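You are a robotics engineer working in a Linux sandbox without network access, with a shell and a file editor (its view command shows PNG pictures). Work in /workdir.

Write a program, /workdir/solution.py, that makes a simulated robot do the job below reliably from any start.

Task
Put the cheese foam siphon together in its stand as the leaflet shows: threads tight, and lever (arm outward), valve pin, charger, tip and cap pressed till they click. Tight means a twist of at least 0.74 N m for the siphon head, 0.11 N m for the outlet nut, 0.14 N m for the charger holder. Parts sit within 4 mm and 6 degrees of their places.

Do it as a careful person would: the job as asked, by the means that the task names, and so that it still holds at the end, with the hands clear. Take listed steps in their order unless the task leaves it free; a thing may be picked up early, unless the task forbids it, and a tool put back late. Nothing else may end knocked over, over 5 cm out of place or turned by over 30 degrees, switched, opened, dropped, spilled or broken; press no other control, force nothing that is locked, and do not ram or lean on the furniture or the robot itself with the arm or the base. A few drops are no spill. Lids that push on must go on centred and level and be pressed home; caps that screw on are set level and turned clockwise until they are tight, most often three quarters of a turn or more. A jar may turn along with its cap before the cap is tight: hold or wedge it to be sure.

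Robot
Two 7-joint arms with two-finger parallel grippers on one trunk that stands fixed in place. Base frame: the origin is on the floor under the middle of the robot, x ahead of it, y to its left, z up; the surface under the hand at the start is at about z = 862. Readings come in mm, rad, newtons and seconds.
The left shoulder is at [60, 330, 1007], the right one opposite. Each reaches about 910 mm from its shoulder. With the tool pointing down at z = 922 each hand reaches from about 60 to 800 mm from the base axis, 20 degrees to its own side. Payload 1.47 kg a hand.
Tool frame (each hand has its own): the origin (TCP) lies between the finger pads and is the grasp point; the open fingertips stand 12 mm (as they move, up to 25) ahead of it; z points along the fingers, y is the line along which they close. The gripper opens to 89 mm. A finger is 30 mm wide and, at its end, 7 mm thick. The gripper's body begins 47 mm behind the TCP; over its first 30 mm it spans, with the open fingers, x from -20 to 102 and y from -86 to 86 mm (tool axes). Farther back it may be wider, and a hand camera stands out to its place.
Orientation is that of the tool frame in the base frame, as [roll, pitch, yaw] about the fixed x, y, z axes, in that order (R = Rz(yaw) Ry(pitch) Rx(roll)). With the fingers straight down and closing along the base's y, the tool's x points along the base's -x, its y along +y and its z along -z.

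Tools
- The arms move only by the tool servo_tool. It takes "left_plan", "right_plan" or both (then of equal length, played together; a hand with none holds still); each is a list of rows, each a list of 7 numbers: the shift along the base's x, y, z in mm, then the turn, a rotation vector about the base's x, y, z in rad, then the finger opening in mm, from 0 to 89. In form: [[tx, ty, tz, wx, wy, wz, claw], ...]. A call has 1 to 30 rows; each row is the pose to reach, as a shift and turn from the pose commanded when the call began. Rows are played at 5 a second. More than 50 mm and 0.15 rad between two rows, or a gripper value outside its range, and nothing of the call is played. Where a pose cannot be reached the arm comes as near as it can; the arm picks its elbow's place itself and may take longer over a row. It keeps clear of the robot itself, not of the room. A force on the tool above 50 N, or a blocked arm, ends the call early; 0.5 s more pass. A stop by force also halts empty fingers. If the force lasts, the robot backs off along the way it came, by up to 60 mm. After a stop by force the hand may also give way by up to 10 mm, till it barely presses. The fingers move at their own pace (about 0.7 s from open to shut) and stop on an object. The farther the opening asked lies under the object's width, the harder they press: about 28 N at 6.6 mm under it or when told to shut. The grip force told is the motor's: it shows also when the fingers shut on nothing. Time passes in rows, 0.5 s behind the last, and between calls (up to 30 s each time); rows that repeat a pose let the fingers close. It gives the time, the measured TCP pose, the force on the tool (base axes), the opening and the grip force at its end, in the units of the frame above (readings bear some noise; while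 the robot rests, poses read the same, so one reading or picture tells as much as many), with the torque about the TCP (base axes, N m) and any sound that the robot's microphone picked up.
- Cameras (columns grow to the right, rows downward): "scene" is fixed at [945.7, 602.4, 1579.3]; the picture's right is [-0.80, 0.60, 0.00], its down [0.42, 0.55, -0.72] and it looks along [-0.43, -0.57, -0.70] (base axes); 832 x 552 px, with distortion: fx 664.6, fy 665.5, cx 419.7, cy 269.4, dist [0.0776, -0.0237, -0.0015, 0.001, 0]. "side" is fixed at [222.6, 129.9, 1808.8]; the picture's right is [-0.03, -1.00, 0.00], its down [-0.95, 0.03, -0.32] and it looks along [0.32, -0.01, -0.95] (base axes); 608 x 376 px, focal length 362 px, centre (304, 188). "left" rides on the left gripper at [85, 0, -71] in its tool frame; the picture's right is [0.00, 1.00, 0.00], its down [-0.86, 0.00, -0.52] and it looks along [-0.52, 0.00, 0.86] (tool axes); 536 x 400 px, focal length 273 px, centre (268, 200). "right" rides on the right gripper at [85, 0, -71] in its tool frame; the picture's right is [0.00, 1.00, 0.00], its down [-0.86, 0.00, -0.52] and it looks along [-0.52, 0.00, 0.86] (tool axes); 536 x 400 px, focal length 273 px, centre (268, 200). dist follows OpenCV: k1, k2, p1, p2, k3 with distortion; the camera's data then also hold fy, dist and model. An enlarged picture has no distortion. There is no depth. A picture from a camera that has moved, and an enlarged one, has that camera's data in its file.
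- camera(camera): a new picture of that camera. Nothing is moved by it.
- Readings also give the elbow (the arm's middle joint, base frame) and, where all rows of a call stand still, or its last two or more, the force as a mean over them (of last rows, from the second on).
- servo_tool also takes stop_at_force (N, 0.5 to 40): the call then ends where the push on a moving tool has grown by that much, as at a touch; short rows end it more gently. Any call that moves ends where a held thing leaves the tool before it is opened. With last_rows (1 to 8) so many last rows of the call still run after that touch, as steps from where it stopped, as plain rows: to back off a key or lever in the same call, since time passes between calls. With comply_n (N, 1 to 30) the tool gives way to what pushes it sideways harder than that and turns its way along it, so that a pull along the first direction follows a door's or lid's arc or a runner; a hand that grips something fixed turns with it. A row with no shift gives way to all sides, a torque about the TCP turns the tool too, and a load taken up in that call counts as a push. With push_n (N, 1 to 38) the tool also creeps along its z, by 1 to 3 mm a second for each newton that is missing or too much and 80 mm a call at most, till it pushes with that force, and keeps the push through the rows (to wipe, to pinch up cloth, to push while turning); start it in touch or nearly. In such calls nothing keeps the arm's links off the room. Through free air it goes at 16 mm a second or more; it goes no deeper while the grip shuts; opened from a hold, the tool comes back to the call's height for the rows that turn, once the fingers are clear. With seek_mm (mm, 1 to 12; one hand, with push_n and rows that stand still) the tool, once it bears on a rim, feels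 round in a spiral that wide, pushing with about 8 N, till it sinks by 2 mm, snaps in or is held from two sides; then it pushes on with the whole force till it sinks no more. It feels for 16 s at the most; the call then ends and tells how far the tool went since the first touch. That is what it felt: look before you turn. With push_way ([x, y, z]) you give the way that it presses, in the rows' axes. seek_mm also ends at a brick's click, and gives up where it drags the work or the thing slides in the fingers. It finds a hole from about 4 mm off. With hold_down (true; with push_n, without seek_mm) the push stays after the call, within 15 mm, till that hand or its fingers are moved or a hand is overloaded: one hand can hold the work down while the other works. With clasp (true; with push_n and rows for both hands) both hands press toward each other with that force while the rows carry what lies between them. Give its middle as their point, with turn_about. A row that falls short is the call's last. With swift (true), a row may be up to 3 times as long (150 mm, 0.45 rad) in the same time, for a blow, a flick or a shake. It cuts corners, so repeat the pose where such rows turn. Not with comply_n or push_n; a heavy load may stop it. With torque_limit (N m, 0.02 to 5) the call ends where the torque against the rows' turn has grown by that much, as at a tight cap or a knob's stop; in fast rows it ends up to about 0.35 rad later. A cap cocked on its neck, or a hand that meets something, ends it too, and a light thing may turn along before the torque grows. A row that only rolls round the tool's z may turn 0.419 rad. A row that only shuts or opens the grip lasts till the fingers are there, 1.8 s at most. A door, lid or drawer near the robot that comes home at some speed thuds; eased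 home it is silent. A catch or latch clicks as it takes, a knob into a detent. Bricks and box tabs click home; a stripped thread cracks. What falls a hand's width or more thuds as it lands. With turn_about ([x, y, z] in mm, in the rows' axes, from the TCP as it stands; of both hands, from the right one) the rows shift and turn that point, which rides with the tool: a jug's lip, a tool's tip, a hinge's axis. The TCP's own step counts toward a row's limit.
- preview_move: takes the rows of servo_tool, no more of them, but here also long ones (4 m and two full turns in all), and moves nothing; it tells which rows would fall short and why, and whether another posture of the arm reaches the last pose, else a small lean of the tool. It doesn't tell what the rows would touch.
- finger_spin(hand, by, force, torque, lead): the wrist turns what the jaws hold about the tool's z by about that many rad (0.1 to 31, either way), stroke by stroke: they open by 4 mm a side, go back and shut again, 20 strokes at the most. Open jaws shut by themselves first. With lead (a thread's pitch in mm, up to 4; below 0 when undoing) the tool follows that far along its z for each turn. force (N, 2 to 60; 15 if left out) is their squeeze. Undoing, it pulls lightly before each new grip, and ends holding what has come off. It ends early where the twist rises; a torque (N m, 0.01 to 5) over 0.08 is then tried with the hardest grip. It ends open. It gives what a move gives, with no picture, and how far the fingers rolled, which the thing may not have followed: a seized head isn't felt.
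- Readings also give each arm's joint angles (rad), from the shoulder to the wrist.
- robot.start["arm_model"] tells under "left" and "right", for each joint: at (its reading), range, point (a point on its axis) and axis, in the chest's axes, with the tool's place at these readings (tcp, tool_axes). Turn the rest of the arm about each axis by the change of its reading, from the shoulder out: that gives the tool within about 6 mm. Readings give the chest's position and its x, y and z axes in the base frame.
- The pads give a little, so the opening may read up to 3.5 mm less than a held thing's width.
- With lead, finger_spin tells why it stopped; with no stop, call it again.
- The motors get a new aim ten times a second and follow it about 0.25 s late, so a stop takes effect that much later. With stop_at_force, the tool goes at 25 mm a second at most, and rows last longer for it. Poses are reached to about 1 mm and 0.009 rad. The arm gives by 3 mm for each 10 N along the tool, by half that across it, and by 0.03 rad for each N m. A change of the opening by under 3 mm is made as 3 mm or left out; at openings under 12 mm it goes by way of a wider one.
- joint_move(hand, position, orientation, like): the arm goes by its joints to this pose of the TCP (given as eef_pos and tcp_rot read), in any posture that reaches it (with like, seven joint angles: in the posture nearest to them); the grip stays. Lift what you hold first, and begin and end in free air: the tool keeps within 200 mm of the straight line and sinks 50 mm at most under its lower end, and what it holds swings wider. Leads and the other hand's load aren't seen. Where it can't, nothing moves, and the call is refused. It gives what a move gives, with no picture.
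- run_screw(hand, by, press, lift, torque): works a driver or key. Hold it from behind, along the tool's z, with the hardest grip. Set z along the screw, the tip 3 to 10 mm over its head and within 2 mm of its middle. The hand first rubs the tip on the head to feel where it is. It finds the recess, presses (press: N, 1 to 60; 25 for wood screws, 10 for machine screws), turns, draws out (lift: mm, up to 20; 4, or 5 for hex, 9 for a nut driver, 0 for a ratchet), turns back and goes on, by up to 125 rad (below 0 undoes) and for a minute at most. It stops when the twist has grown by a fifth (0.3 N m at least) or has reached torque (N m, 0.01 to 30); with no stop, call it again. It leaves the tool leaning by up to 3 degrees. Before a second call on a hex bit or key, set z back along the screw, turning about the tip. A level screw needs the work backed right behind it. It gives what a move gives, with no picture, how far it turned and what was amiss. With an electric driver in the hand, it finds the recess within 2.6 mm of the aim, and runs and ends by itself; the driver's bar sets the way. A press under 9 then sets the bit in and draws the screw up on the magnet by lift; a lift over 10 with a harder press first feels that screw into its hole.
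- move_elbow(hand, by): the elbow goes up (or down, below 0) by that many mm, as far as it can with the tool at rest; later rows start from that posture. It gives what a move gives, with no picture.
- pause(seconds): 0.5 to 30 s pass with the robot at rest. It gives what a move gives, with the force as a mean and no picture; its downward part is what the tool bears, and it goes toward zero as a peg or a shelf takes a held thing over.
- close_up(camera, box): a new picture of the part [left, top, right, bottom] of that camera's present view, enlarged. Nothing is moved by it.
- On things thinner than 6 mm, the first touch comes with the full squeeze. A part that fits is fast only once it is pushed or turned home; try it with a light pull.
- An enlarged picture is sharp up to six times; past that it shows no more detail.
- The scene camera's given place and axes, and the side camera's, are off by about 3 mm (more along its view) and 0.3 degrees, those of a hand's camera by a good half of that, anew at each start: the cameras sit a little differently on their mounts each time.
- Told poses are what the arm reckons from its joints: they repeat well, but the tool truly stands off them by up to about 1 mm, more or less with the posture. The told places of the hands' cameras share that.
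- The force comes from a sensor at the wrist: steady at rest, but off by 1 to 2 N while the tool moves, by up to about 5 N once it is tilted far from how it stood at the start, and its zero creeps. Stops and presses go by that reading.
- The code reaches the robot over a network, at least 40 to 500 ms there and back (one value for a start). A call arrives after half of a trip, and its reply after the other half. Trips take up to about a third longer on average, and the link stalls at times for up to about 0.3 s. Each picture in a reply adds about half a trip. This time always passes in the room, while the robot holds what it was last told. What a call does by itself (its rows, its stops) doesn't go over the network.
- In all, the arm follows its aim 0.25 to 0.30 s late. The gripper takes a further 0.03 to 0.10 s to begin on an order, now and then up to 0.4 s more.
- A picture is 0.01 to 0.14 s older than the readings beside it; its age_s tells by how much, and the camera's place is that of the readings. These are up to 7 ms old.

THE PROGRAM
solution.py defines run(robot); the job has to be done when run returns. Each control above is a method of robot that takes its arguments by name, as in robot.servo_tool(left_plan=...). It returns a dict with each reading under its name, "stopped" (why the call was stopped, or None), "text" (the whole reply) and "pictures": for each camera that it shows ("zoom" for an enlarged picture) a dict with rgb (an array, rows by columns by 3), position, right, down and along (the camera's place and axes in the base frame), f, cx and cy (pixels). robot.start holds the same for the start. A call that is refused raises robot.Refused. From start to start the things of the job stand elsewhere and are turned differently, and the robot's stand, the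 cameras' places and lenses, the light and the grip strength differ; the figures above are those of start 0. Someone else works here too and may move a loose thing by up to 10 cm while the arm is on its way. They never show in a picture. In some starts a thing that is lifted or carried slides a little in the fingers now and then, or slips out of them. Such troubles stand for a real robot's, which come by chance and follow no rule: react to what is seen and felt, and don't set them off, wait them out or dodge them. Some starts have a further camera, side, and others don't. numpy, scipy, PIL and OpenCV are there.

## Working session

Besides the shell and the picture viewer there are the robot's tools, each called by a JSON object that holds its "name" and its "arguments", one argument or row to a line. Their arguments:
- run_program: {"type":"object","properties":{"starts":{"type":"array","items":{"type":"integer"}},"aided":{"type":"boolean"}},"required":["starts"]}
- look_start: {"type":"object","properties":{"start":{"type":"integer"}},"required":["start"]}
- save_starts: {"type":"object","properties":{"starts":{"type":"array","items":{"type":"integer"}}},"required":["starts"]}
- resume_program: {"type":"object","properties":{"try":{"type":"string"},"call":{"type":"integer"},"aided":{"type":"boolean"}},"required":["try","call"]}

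Start 0 reads:
clock: 0.0
left_eef_pos: [354.0, 166.9, 1168.2]
left_tcp_rot: [-3.141, 0.0, 3.141]
left_contact_force: [0.0, 0.0, 0.0]
left_ft_torque: [0.0, 0.0, 0.0]
left_gripper_width: 88.8
left_grasp_force: 0.1
left_joint angles: [1.044, -0.459, -0.37, 1.861, -0.162, 1.71, -2.456]
left_elbow: [33.0, 414.0, 1291.0]
right_eef_pos: [378.9, -98.1, 1111.5]
right_tcp_rot: [-3.141, 0.0, 3.141]
right_contact_force: [0.0, 0.0, 0.0]
right_ft_torque: [0.0, 0.0, 0.0]
right_gripper_width: 88.8
right_grasp_force: 0.1
right_joint angles: [0.86, -0.279, -0.192, 1.909, -0.052, 1.508, -2.463]
right_elbow: [47.0, -360.2, 1303.0]
chest position: [0.1, 0.0, 1007.0]
chest axes: [[1.0, 0.0002, 0.0], [-0.0002, 1.0, 0.0], [0.0, 0.0, 1.0]]
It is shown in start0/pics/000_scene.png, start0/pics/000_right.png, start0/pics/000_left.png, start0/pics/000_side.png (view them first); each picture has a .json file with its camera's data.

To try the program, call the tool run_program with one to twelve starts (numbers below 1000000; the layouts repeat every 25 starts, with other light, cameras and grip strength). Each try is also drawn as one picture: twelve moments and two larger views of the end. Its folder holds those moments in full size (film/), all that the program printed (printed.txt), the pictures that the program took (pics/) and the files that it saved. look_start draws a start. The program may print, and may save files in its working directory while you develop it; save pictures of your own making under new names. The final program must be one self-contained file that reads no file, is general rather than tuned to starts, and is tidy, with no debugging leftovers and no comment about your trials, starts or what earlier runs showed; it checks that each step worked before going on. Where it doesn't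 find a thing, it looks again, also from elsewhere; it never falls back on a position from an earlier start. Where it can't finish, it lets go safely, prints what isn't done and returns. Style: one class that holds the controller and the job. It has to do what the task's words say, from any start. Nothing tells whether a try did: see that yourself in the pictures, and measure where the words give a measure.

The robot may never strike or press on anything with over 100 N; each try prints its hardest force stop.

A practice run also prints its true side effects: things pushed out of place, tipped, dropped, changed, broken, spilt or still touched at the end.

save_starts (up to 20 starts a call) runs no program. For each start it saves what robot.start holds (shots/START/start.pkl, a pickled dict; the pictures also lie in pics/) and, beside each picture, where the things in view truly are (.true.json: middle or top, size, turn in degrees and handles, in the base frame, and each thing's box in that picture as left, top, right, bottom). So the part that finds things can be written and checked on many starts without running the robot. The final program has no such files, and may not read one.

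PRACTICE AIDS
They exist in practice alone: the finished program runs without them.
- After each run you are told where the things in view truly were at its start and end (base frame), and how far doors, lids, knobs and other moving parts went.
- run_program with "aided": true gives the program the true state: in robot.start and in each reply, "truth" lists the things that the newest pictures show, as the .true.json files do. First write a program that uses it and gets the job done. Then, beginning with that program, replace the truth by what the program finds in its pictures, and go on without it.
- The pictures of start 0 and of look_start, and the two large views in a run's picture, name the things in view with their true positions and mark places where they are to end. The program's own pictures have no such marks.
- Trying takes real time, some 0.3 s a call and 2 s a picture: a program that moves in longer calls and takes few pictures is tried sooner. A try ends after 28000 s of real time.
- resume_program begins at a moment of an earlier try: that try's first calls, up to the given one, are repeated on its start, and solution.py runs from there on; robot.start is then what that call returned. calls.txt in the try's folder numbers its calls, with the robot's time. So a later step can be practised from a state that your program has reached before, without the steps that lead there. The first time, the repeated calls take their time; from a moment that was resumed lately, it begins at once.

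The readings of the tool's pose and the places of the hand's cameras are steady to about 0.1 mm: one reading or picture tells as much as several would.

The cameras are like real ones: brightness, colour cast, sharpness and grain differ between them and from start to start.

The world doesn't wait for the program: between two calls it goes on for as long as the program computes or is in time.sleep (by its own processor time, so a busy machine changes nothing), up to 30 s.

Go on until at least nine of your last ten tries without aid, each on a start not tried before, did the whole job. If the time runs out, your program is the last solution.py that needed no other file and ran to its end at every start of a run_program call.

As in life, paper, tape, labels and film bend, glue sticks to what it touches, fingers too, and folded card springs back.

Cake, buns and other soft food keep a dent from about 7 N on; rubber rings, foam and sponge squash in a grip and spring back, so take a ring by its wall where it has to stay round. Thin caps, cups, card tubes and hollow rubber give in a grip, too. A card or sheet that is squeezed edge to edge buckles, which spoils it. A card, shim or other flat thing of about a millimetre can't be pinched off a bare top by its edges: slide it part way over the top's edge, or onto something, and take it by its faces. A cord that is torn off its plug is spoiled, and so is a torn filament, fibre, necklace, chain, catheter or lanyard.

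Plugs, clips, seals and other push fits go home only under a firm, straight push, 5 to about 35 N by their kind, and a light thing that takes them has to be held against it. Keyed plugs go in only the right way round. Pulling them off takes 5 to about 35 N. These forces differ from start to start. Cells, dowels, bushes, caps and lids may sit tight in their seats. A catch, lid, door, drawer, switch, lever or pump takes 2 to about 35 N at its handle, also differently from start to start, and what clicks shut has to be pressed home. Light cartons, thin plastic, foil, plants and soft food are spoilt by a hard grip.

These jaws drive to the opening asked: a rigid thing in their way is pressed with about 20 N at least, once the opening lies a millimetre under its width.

```bash
cd /workdir; ls -laR . | head -50; for f in start0/pics/*.json; do echo $f; cat $f; echo; done; nproc; free -g; python3 -V
```

```text
.:
total 16
drwxr-xr-x  4 agent agent 4096 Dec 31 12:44 .
drwxr-xr-x 22 root  root  4096 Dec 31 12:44 ..
drwxr-xr-x  2 agent agent 4096 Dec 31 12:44 pics
drwxr-xr-x  3 agent agent 4096 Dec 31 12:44 start0

./pics:
total 8
drwxr-xr-x 2 agent agent 4096 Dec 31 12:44 .
drwxr-xr-x 4 agent agent 4096 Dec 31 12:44 ..

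./start0:
total 12
drwxr-xr-x 3 agent agent 4096 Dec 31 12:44 .
drwxr-xr-x 4 agent agent 4096 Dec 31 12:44 ..
drwxr-xr-x 2 agent agent 4096 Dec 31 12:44 pics

./start0/pics:
total 1524
drwxr-xr-x 2 agent agent   4096 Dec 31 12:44 .
drwxr-xr-x 3 agent agent   4096 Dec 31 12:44 ..
-rw-r--r-- 1 agent agent    193 Jan  1  1970 000_left.json
-rw-r--r-- 1 agent agent 284647 Jan  1  1970 000_left.png
-rw-r--r-- 1 agent agent    193 Jan  1  1970 000_right.json
-rw-r--r-- 1 agent agent 283130 Jan  1  1970 000_right.png
-rw-r--r-- 1 agent agent    273 Jan  1  1970 000_scene.json
-rw-r--r-- 1 agent agent 580521 Jan  1  1970 000_scene.png
-rw-r--r-- 1 agent agent    197 Jan  1  1970 000_side.json
-rw-r--r-- 1 agent agent 379918 Jan  1  1970 000_side.png
start0/pics/000_left.json
{"position": [267.5, 167.3, 1239.1], "right": [0.0004, 1.0, 0.0022], "down": [0.8555, -0.0014, 0.5179], "along": [0.5179, 0.0017, -0.8555], "f": 272.6, "cx": 268.0, "cy": 200.0, "age_s": 0.036}
start0/pics/000_right.json
{"position": [292.4, -98.2, 1182.1], "right": [0.0007, 1.0, 0.0029], "down": [0.8551, -0.0021, 0.5184], "along": [0.5184, 0.0022, -0.8551], "f": 272.6, "cx": 268.0, "cy": 200.0, "age_s": 0.047}
start0/pics/000_scene.json
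{"position": [945.7, 602.4, 1579.3], "right": [-0.7967, 0.6044, 0.0], "down": [0.4201, 0.5538, -0.7189], "along": [-0.4345, -0.5727, -0.6951], "f": 664.6, "cx": 419.7, "cy": 269.4, "fy": 665.5, "dist": [0.0776, -0.0237, -0.0015, 0.001, 0], "model": "radial", "age_s": 0.09}
start0/pics/000_side.json
{"position": [222.6, 129.9, 1808.8], "right": [-0.0273, -0.9996, 0.0], "down": [-0.9461, 0.0258, -0.3227], "along": [0.3226, -0.0088, -0.9465], "f": 362.4, "cx": 304.0, "cy": 188.0, "age_s": 0.055}
2
               total        used        free      shared  buff/cache   available
Mem:               3           0           3           0           0           3
Swap:              0           0           0
Python 3.13.15
```

View /workdir/start0/pics/000_scene.png

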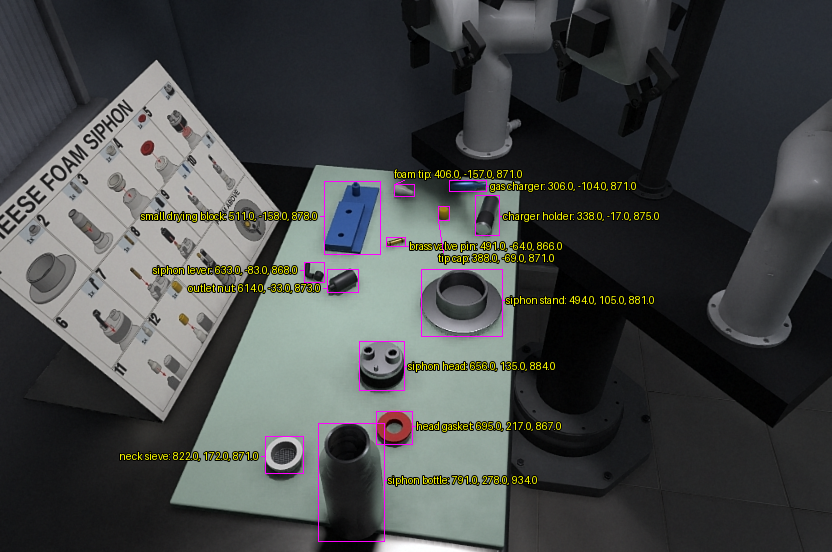

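View /workdir/start0/pics/000_right.png

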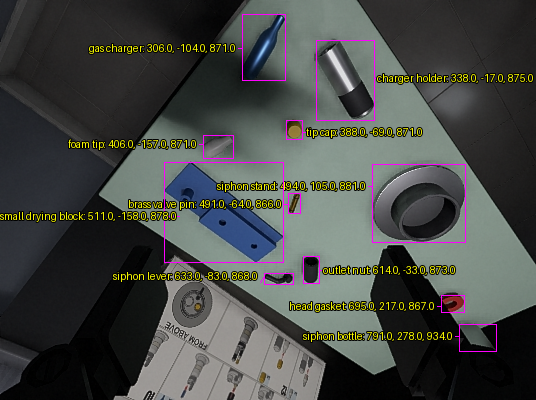

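View /workdir/start0/pics/000_left.png

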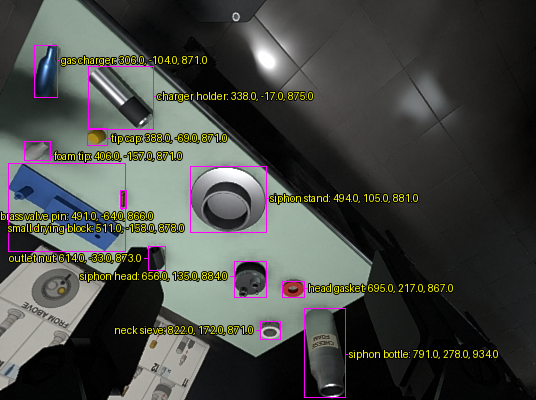

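View /workdir/start0/pics/000_side.png

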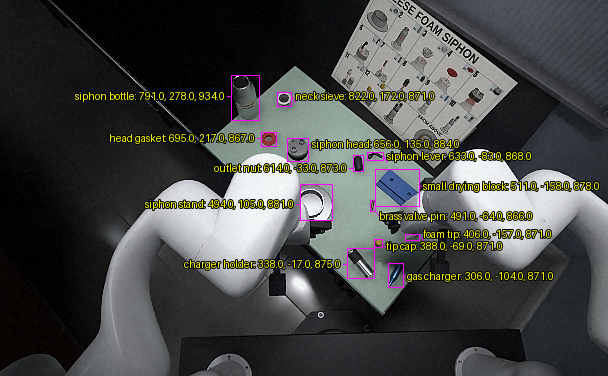

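{"name": "save_starts", "arguments": {
  "starts": [0,1,2,3,4,5,6,7,8,9,10,11,12,13,14,15,16,17,18,19]
}}

```text
shots/0: start.pkl, pics/000_scene.true.json, pics/000_right.true.json, pics/000_left.true.json, pics/000_side.true.json
shots/1: start.pkl, pics/000_scene.true.json, pics/000_right.true.json, pics/000_left.true.json, pics/000_side.true.json
shots/2: start.pkl, pics/000_scene.true.json, pics/000_right.true.json, pics/000_left.true.json, pics/000_side.true.json
shots/3: start.pkl, pics/000_scene.true.json, pics/000_right.true.json, pics/000_left.true.json, pics/000_side.true.json
shots/4: start.pkl, pics/000_scene.true.json, pics/000_right.true.json, pics/000_left.true.json, pics/000_side.true.json
shots/5: start.pkl, pics/000_scene.true.json, pics/000_right.true.json, pics/000_left.true.json, pics/000_side.true.json
shots/6: start.pkl, pics/000_scene.true.json, pics/000_right.true.json, pics/000_left.true.json, pics/000_side.true.json
shots/7: start.pkl, pics/000_scene.true.json, pics/000_right.true.json, pics/000_left.true.json, pics/000_side.true.json
shots/8: start.pkl, pics/000_scene.true.json, pics/000_right.true.json, pics/000_left.true.json, pics/000_side.true.json
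shots/9: start.pkl, pics/000_scene.true.json, pics/000_right.true.json, pics/000_left.true.json, pics/000_side.true.json
shots/10: start.pkl, pics/000_scene.true.json, pics/000_right.true.json, pics/000_left.true.json, pics/000_side.true.json
shots/11: start.pkl, pics/000_scene.true.json, pics/000_right.true.json, pics/000_left.true.json, pics/000_side.true.json
shots/12: start.pkl, pics/000_scene.true.json, pics/000_right.true.json, pics/000_left.true.json, pics/000_side.true.json
shots/13: start.pkl, pics/000_scene.true.json, pics/000_right.true.json, pics/000_left.true.json, pics/000_side.true.json
shots/14: start.pkl, pics/000_scene.true.json, pics/000_right.true.json, pics/000_left.true.json, pics/000_side.true.json
shots/15: start.pkl, pics/000_scene.true.json, pics/000_right.true.json, pics/000_left.true.json, pics/000_side.true.json
shots/16: start.pkl, pics/000_scene.true.json, pics/000_right.true.json, pics/000_left.true.json, pics/000_side.true.json
shots/17: start.pkl, pics/000_scene.true.json, pics/000_right.true.json, pics/000_left.true.json, pics/000_side.true.json
shots/18: start.pkl, pics/000_scene.true.json, pics/000_right.true.json, pics/000_left.true.json, pics/000_side.true.json
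shots/19: start.pkl, pics/000_scene.true.json, pics/000_right.true.json, pics/000_left.true.json, pics/000_side.true.json
```

```bash
cd /workdir; ls shots/0 shots/0/pics; cat shots/0/pics/*scene.true.json; python3 -c "
import pickle
d=pickle.load(open('shots/0/start.pkl','rb'))
for k,v in d.items():
    if k!='pictures': print(k,':',v)
for k,v in d['pictures'].items(): print(k,{a:(b if a!='rgb' else b.shape) for a,b in v.items()})
"; pip list 2>/dev/null
```

```text
shots/0:
pics
start.pkl

shots/0/pics:
000_left.json
000_left.png
000_left.true.json
000_right.json
000_right.png
000_right.true.json
000_scene.json
000_scene.png
000_scene.true.json
000_side.json
000_side.png
000_side.true.json
{"time_s": 0.0, "things": [{"name": "siphon stand", "centre": [494.0, 105.0, 881.0], "size": [120.0, 120.0, 38.0], "yaw": 10.0, "tilt": 0, "foot_top_z": [862.0, 900.0], "box": [421, 269, 502, 336]}, {"name": "siphon bottle", "centre": [791.0, 278.0, 934.0], "size": [62.0, 62.0, 145.0], "yaw": -74.0, "tilt": 0, "foot_top_z": [862.0, 1007.0], "box": [318, 423, 384, 541]}, {"name": "neck sieve", "centre": [822.0, 172.0, 871.0], "size": [43.0, 43.0, 18.0], "yaw": -28.0, "tilt": 0, "foot_top_z": [862.0, 880.0], "box": [265, 436, 303, 473]}, {"name": "head gasket", "centre": [695.0, 217.0, 867.0], "size": [43.0, 43.0, 10.0], "yaw": 59.0, "tilt": 0, "foot_top_z": [862.0, 872.0], "box": [376, 411, 412, 444]}, {"name": "siphon head", "centre": [656.0, 135.0, 884.0], "size": [58.0, 58.0, 44.0], "yaw": 135.0, "tilt": 0, "foot_top_z": [862.0, 906.0], "box": [359, 341, 404, 390]}, {"name": "siphon lever", "centre": [633.0, -83.0, 868.0], "size": [14.0, 39.0, 31.0], "yaw": 147.0, "tilt": 93, "foot_top_z": [857.0, 878.0], "box": [304, 262, 324, 282]}, {"name": "brass valve pin", "centre": [491.0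, -64.0, 866.0], "size": [8.0, 8.0, 30.0], "yaw": 75.0, "tilt": 90, "foot_top_z": [862.0, 870.0], "box": [386, 237, 405, 246]}, {"name": "outlet nut", "centre": [614.0, -33.0, 873.0], "size": [24.0, 22.0, 44.0], "yaw": 93.0, "tilt": 90, "foot_top_z": [862.0, 884.0], "box": [327, 269, 358, 292]}, {"name": "gas charger", "centre": [306.0, -104.0, 871.0], "size": [18.0, 18.0, 65.0], "yaw": 146.0, "tilt": 90, "foot_top_z": [862.0, 880.0], "box": [449, 180, 486, 191]}, {"name": "charger holder", "centre": [338.0, -17.0, 875.0], "size": [27.0, 27.0, 77.0], "yaw": 37.0, "tilt": 90, "foot_top_z": [862.0, 889.0], "box": [475, 195, 499, 235]}, {"name": "foam tip", "centre": [406.0, -157.0, 871.0], "size": [19.0, 19.0, 33.0], "yaw": 119.0, "tilt": 90, "foot_top_z": [862.0, 881.0], "box": [394, 184, 414, 196]}, {"name": "tip cap", "centre": [388.0, -69.0, 871.0], "size": [18.0, 18.0, 18.0], "yaw": 2.0, "tilt": 0, "foot_top_z": [862.0, 880.0], "box": [438, 206, 449, 220]}, {"name": "small drying block", "centre": [511.0, -158.0, 878.0], "size": [170.0, 58.0, 31.0], "yaw": -135.0, "tilt": 0, "foot_top_z": [862.0, 893.0], "box": [324, 181, 380, 254]}]}stopped : None
text : clock: 0.0
left_eef_pos: [354.0, 166.9, 1168.2]
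left_tcp_rot: [-3.141, 0.0, 3.141]
left_contact_force: [0.0, 0.0, 0.0]
left_ft_torque: [0.0, 0.0, 0.0]
left_gripper_width: 88.8
left_grasp_force: 0.1
left_joint angles: [1.044, -0.459, -0.37, 1.861, -0.162, 1.71, -2.456]
left_elbow: [33.0, 414.0, 1291.0]
right_eef_pos: [378.9, -98.1, 1111.5]
right_tcp_rot: [-3.141, 0.0, 3.141]
right_contact_force: [0.0, 0.0, 0.0]
right_ft_torque: [0.0, 0.0, 0.0]
right_gripper_width: 88.8
right_grasp_force: 0.1
right_joint angles: [0.86, -0.279, -0.192, 1.909, -0.052, 1.508, -2.463]
right_elbow: [47.0, -360.2, 1303.0]
chest position: [0.1, 0.0, 1007.0]
chest axes: [[1.0, 0.0002, 0.0], [-0.0002, 1.0, 0.0], [0.0, 0.0, 1.0]]
clock : 0.0
left_eef_pos : [354.0, 166.9, 1168.2]
left_tcp_rot : [-3.141, 0.0, 3.141]
left_contact_force : [0.0, 0.0, 0.0]
left_ft_torque : [0.0, 0.0, 0.0]
left_gripper_width : 88.8
left_grasp_force : 0.1
left_joint angles : [1.044, -0.459, -0.37, 1.861, -0.162, 1.71, -2.456]
left_elbow : [33.0, 414.0, 1291.0]
right_eef_pos : [378.9, -98.1, 1111.5]
right_tcp_rot : [-3.141, 0.0, 3.141]
right_contact_force : [0.0, 0.0, 0.0]
right_ft_torque : [0.0, 0.0, 0.0]
right_gripper_width : 88.8
right_grasp_force : 0.1
right_joint angles : [0.86, -0.279, -0.192, 1.909, -0.052, 1.508, -2.463]
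right_elbow : [47.0, -360.2, 1303.0]
chest position : [0.1, 0.0, 1007.0]
chest axes : [[1.0, 0.0002, 0.0], [-0.0002, 1.0, 0.0], [0.0, 0.0, 1.0]]
arm_model : {'left': {'at': [1.04371, -0.45832, -0.36984, 1.86035, -0.16144, 1.71042, -2.45498], 'range': [[-3.05433, 3.05433], [-2.02458, 2.05949], [-3.05433, 3.05433], [-0.05236, 3.15905], [-3.05433, 3.05433], [-1.65806, 3.10669], [-3.05433, 3.05433]], 'point': [[60.0, 330.0, 0.0], [60.0, 330.0, 0.0], [-5.2, 442.0, 262.8], [33.3, 413.6, 284.4], [295.3, 215.2, 407.9], [295.3, 215.2, 407.9], [354.1, 166.9, 310.9]], 'axis': [[0.0, 0.0, -1.0], [0.8643, 0.503, 0.0], [0.2226, -0.3824, -0.8968], [0.6428, 0.7491, -0.1599], [-0.766, 0.6275, -0.1394], [0.6338, 0.7735, -0.0007], [0.0003, 0.0007, 1.0]], 'slides': [False, False, False, False, False, False, False], 'tcp': [354.0, 166.8, 161.1], 'tool_axes': [[-1.0, -0.0002, 0.0003], [-0.0002, 1.0, -0.0007], [-0.0003, -0.0007, -1.0]]}, 'right': {'at': [0.86045, -0.2796, -0.19286, 1.90852, -0.05323, 1.50762, -2.46336], 'range': [[-3.05433, 3.05433], [-2.02458, 2.05949], [-3.05433, 3.05433], [-0.05236, 3.15905], [-3.05433, 3.05433], [-1.65806, 3.10669], [-3.05433, 3.05433]], 'point': [[60.0, -330.0, 0.0], [60.0, -330.0, 0.0], [7.3, -391.3, 281.6], [47.2, -360.3, 295.8], [319.8, -146.0, 351.5], [319.8, -146.0, 351.5], [379.0, -98.3, 254.5]], 'axis': [[0.0, 0.0, 1.0], [-0.7581, 0.6521, 0.0], [-0.1799, -0.2092, 0.9612], [-0.6239, 0.7797, 0.0529], [0.7772, 0.6262, -0.0631], [-0.6274, 0.7787, -0.0002], [0.0002, -0.0001, -1.0]], 'slides': [False, False, False, False, False, False, False], 'tcp': [379.0, -98.3, 104.7], 'tool_axes': [[-1.0, 0.0, -0.0002], [0.0, 1.0, -0.0001], [0.0002, -0.0001, -1.0]]}}
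scene {'position': array([ 945.7,  602.4, 1579.3]), 'right': array([-0.7967,  0.6044,  0.    ]), 'down': array([ 0.4201,  0.5538, -0.7189]), 'along': array([-0.4345, -0.5727, -0.6951]), 'f': 664.6, 'cx': 419.7, 'cy': 269.4, 'fy': 665.5, 'dist': array([ 0.0776, -0.0237, -0.0015,  0.001 ,  0.    ]), 'model': 'radial', 'age_s': 0.09, 'rgb': (552, 832, 3)}
right {'position': array([ 292.4,  -98.2, 1182.1]), 'right': array([7.0e-04, 1.0e+00, 2.9e-03]), 'down': array([ 0.8551, -0.0021,  0.5184]), 'along': array([ 0.5184,  0.0022, -0.8551]), 'f': 272.6, 'cx': 268.0, 'cy': 200.0, 'age_s': 0.047, 'rgb': (400, 536, 3)}
left {'position': array([ 267.5,  167.3, 1239.1]), 'right': array([4.0e-04, 1.0e+00, 2.2e-03]), 'down': array([ 0.8555, -0.0014,  0.5179]), 'along': array([ 0.5179,  0.0017, -0.8555]), 'f': 272.6, 'cx': 268.0, 'cy': 200.0, 'age_s': 0.036, 'rgb': (400, 536, 3)}
side {'position': array([ 222.6,  129.9, 1808.8]), 'right': array([-0.0273, -0.9996,  0.    ]), 'down': array([-0.9461,  0.0258, -0.3227]), 'along': array([ 0.3226, -0.0088, -0.9465]), 'f': 362.4, 'cx': 304.0, 'cy': 188.0, 'age_s': 0.055, 'rgb': (376, 608, 3)}
```

```bash
cd /workdir; mkdir -p tmp; python3 -c "
import pickle,json,numpy as np,cv2,scipy,PIL
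print(np.__version__,cv2.__version__,scipy.__version__,PIL.__version__)
ims=[]
for s in range(20):
    d=pickle.load(open(f'shots/{s}/start.pkl','rb'))
    im=d['pictures']['scene']['rgb']
    print(s,{k:v['rgb'].shape for k,v in d['pictures'].items()}, d['pictures']['scene']['position'],d['left_eef_pos'],d['right_eef_pos'],d['chest position'])
    im=cv2.resize(im,(624,414),interpolation=cv2.INTER_AREA)[:,:,::-1].copy()
    cv2.putText(im,str(s),(5,25),0,0.9,(0,255,255),2)
    ims.append(im)
for k in range(0,20,9):
    b=ims[k:k+9]
    while len(b)<9: b.append(np.zeros_like(ims[0]))
    cv2.imwrite(f'tmp/m{k//9}.png',np.vstack([np.hstack(b[i:i+3]) for i in (0,3,6)]))
"; python3 -c "import torch" ; python3 -c "import sklearn"; which gcc g++ cc clang; python3 -c "help('modules')" 2>/dev/null | head -100
```

```text
2.3.5 4.12.0 1.16.1 12.3.0
0 {'scene': (552, 832, 3), 'right': (400, 536, 3), 'left': (400, 536, 3), 'side': (376, 608, 3)} [ 945.7  602.4 1579.3] [354.0, 166.9, 1168.2] [378.9, -98.1, 1111.5] [0.1, 0.0, 1007.0]
1 {'scene': (552, 832, 3), 'right': (400, 536, 3), 'left': (400, 536, 3), 'side': (376, 608, 3)} [ 786.3  539.7 1630.5] [372.3, 120.9, 1142.9] [362.7, -146.9, 1156.6] [-0.1, 0.1, 1007.1]
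2 {'scene': (552, 832, 3), 'right': (400, 536, 3), 'left': (400, 536, 3), 'side': (376, 608, 3)} [ 614.   697.6 1508.5] [360.5, 152.8, 1175.1] [362.0, -149.8, 1151.3] [0.0, 0.0, 1007.1]
3 {'scene': (552, 832, 3), 'right': (400, 536, 3), 'left': (400, 536, 3), 'side': (376, 608, 3)} [-238.8 -230.6 1465.1] [364.8, 143.3, 1195.9] [354.1, -166.7, 1199.1] [0.1, -0.1, 1006.9]
4 {'scene': (552, 832, 3), 'right': (400, 536, 3), 'left': (400, 536, 3), 'side': (376, 608, 3)} [ 687.5  257.2 1705.7] [365.3, 142.7, 1205.2] [355.1, -165.6, 1146.4] [-0.1, -0.0, 1007.0]
5 {'scene': (552, 832, 3), 'right': (400, 536, 3), 'left': (400, 536, 3), 'side': (376, 608, 3)} [ 828.7  616.3 1501.8] [359.5, 155.2, 1135.2] [344.7, -184.6, 1136.5] [0.0, 0.2, 1006.9]
6 {'scene': (552, 832, 3), 'right': (400, 536, 3), 'left': (400, 536, 3), 'side': (376, 608, 3)} [ -49.1 -192.3 1664.9] [381.4, 87.9, 1107.9] [404.7, -286.5, 1149.4] [0.1, 0.1, 1007.2]
7 {'scene': (552, 832, 3), 'right': (400, 536, 3), 'left': (400, 536, 3), 'side': (376, 608, 3)} [ 623.2  530.9 1732.8] [372.9, 120.0, 1116.1] [431.7, -246.7, 1111.5] [-0.1, 0.1, 1007.2]
8 {'scene': (552, 832, 3), 'right': (400, 536, 3), 'left': (400, 536, 3), 'side': (376, 608, 3)} [ 496.3 -380.3 1803. ] [460.3, 655.7, 1083.2] [352.8, -169.8, 1141.4] [0.1, -0.1, 1007.0]
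9 {'scene': (552, 832, 3), 'right': (400, 536, 3), 'left': (400, 536, 3), 'side': (376, 608, 3)} [ 774.7  497.9 1680.2] [377.8, 102.0, 1184.1] [364.1, -144.7, 1105.1] [-0.0, -0.1, 1007.0]
10 {'scene': (552, 832, 3), 'right': (400, 536, 3), 'left': (400, 536, 3), 'side': (376, 608, 3)} [ 383.   785.9 1488.4] [405.9, 222.9, 1176.8] [362.9, -147.2, 1131.8] [-0.0, 0.0, 1007.0]
11 {'scene': (552, 832, 3), 'right': (400, 536, 3), 'left': (400, 536, 3), 'side': (376, 608, 3)} [ 802.9  548.1 1688.3] [361.8, 149.1, 1124.1] [368.2, -134.0, 1184.9] [0.1, -0.1, 1006.8]
12 {'scene': (552, 832, 3), 'right': (400, 536, 3), 'left': (400, 536, 3), 'side': (376, 608, 3)} [ 815.3  714.4 1512.1] [351.8, 171.8, 1141.6] [358.1, -158.5, 1191.9] [0.1, -0.1, 1007.0]
13 {'scene': (552, 832, 3), 'right': (400, 536, 3), 'left': (400, 536, 3), 'side': (376, 608, 3)} [ 265.3  662.5 1585.2] [381.7, 87.8, 1111.3] [348.9, -177.6, 1110.7] [-0.1, -0.0, 1007.0]
14 {'scene': (552, 832, 3), 'right': (400, 536, 3), 'left': (400, 536, 3), 'side': (376, 608, 3)} [ 740.9  723.9 1567.2] [355.3, 164.6, 1208.4] [373.3, -118.0, 1158.7] [-0.1, -0.1, 1007.0]
15 {'scene': (552, 832, 3), 'right': (400, 536, 3), 'left': (400, 536, 3), 'side': (376, 608, 3)} [ 692.1  754.3 1509.3] [377.9, 266.6, 1115.2] [385.0, -71.1, 1180.3] [-0.0, -0.1, 1006.9]
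16 {'scene': (552, 832, 3), 'right': (400, 536, 3), 'left': (400, 536, 3), 'side': (376, 608, 3)} [ 438.5  511.4 1685.1] [344.9, 185.9, 1153.1] [376.8, -107.2, 1187.0] [0.1, -0.1, 1006.8]
17 {'scene': (552, 832, 3), 'right': (400, 536, 3), 'left': (400, 536, 3), 'side': (376, 608, 3)} [ 950.8  566.1 1663. ] [356.0, 164.7, 1184.1] [373.1, -118.3, 1133.9] [-0.0, -0.0, 1007.0]
18 {'scene': (552, 832, 3), 'right': (400, 536, 3), 'left': (400, 536, 3), 'side': (376, 608, 3)} [  33.9  795.1 1763.8] [358.8, 157.1, 1205.8] [356.6, -161.4, 1129.9] [-0.0, 0.1, 1006.8]
19 {'scene': (552, 832, 3), 'right': (400, 536, 3), 'left': (400, 536, 3), 'side': (376, 608, 3)} [ 499.3  450.4 1727.5] [360.9, 152.8, 1130.1] [360.7, -151.8, 1186.7] [0.1, 0.1, 1007.1]

Please wait a moment while I gather a list of all available modules...

OpenGL              _stat               fcntl               readline
PIL                 _statistics         filecmp             reprlib
__future__          _string             fileinput           resource
__hello__           _strptime           fnmatch             rlcompleter
__phello__          _struct             fractions           robot_link
_abc                _suggestions        fsspec              runpy
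_aix_support        _symtable           ftplib              sched
_android_support    _sysconfig          functools           scipy
_apple_support      _sysconfigdata__linux_x86_64-linux-gnu gc                  secrets
_ast                _testbuffer         genericpath         select
_asyncio            _testcapi           getopt              selectors
_bisect             _testclinic         getpass             shelve
_blake2             _testclinic_limited gettext             shlex
_bz2                _testexternalinspection glfw                shutil
_codecs             _testimportmultiple glob                signal
_codecs_cn          _testinternalcapi   graphlib            site
_codecs_hk          _testlimitedcapi    grp                 smtplib
_codecs_iso2022     _testmultiphase     gzip                socket
_codecs_jp          _testsinglephase    hashlib             socketserver
_codecs_kr          _thread             heapq               sqlite3
_codecs_tw          _threading_local    hmac                sre_compile
_collections        _tokenize           html                sre_constants
_collections_abc    _tracemalloc        http                sre_parse
_colorize           _typing             idlelib             ssl
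_compat_pickle      _uuid               imaplib             stat
_compression        _warnings           importlib           statistics
_contextvars        _weakref            importlib_resources string
_csv                _weakrefset         inspect             stringprep
_ctypes             _xxtestfuzz         io                  struct
_ctypes_test        _zoneinfo           ipaddress           subprocess
_curses             abc                 itertools           symtable
_curses_panel       absl                json                sys
_datetime           antigravity         keyword             sysconfig
_dbm                argparse            linecache           syslog
_decimal            array               locale              tabnanny
_elementtree        ast                 logging             tarfile
_functools          asyncio             lzma                tempfile
_gdbm               atexit              mailbox             termios
_hashlib            base64              marshal             test
_heapq              bdb                 math                textwrap
_imp                binascii            mimetypes           this
_interpchannels     bisect              mmap                threading
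_interpqueues       builtins            modulefinder        time
_interpreters       bz2                 mujoco              timeit
_io                 cProfile            multiprocessing     tkinter
_ios_support        calendar            netrc               token
_json               cmath               ntpath              tokenize
_locale             cmd                 nturl2path          tomllib
_lsprof             code                numbers             trace
_lzma               codecs              numpy               traceback
_markupbase         codeop              opcode              tracemalloc
_md5                collections         operator            tty
_multibytecodec     colorsys            optparse            turtle
_multiprocessing    compileall          os                  turtledemo
_opcode             concurrent          pathlib             types
_opcode_metadata    configparser        pdb                 typing
_operator           contextlib          pickle              typing_extensions
_osx_support        contextvars         pickletools         unicodedata
_pickle             copy                pkgutil             unittest
_posixshmem         copyreg             platform            urllib
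_posixsubprocess    csv                 plistlib            uuid
_py_abc             ctypes              poplib              venv
_pydatetime         curses              posix               warnings
_pydecimal          cv2                 posixpath           wave
_pyio               dataclasses         pprint              weakref
_pylong             datetime            profile             webbrowser
_pyrepl             dbm                 pstats              wsgiref
_queue              decimal             pty                 xml
_random             difflib             pwd                 xmlrpc
_sha1               dis                 py_compile          xxlimited
_sha2               doctest             pyclbr              xxlimited_35
_sha3               email               pydoc               xxsubtype
_signal             encodings           pydoc_data          zipapp
_sitebuiltins       ensurepip           pyexpat             zipfile
_socket             enum                queue               zipimport
_sqlite3            errno               quopri              zipp
_sre                etils               random              zlib
_ssl                faulthandler        re                  zoneinfo

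Enter any module name to get more help.  Or, type "modules spam" to search
for modules whose name or summary contain the string "spam".
Traceback (most recent call last):
  File "<string>", line 1, in <module>
    import torch
ModuleNotFoundError: No module named 'torch'
Traceback (most recent call last):
  File "<string>", line 1, in <module>
    import sklearn
ModuleNotFoundError: No module named 'sklearn'
which: no gcc in (/usr/local/sbin:/usr/local/bin:/usr/sbin:/usr/bin:/sbin:/bin)
which: no g++ in (/usr/local/sbin:/usr/local/bin:/usr/sbin:/usr/bin:/sbin:/bin)
which: no cc in (/usr/local/sbin:/usr/local/bin:/usr/sbin:/usr/bin:/sbin:/bin)
which: no clang in (/usr/local/sbin:/usr/local/bin:/usr/sbin:/usr/bin:/sbin:/bin)
```

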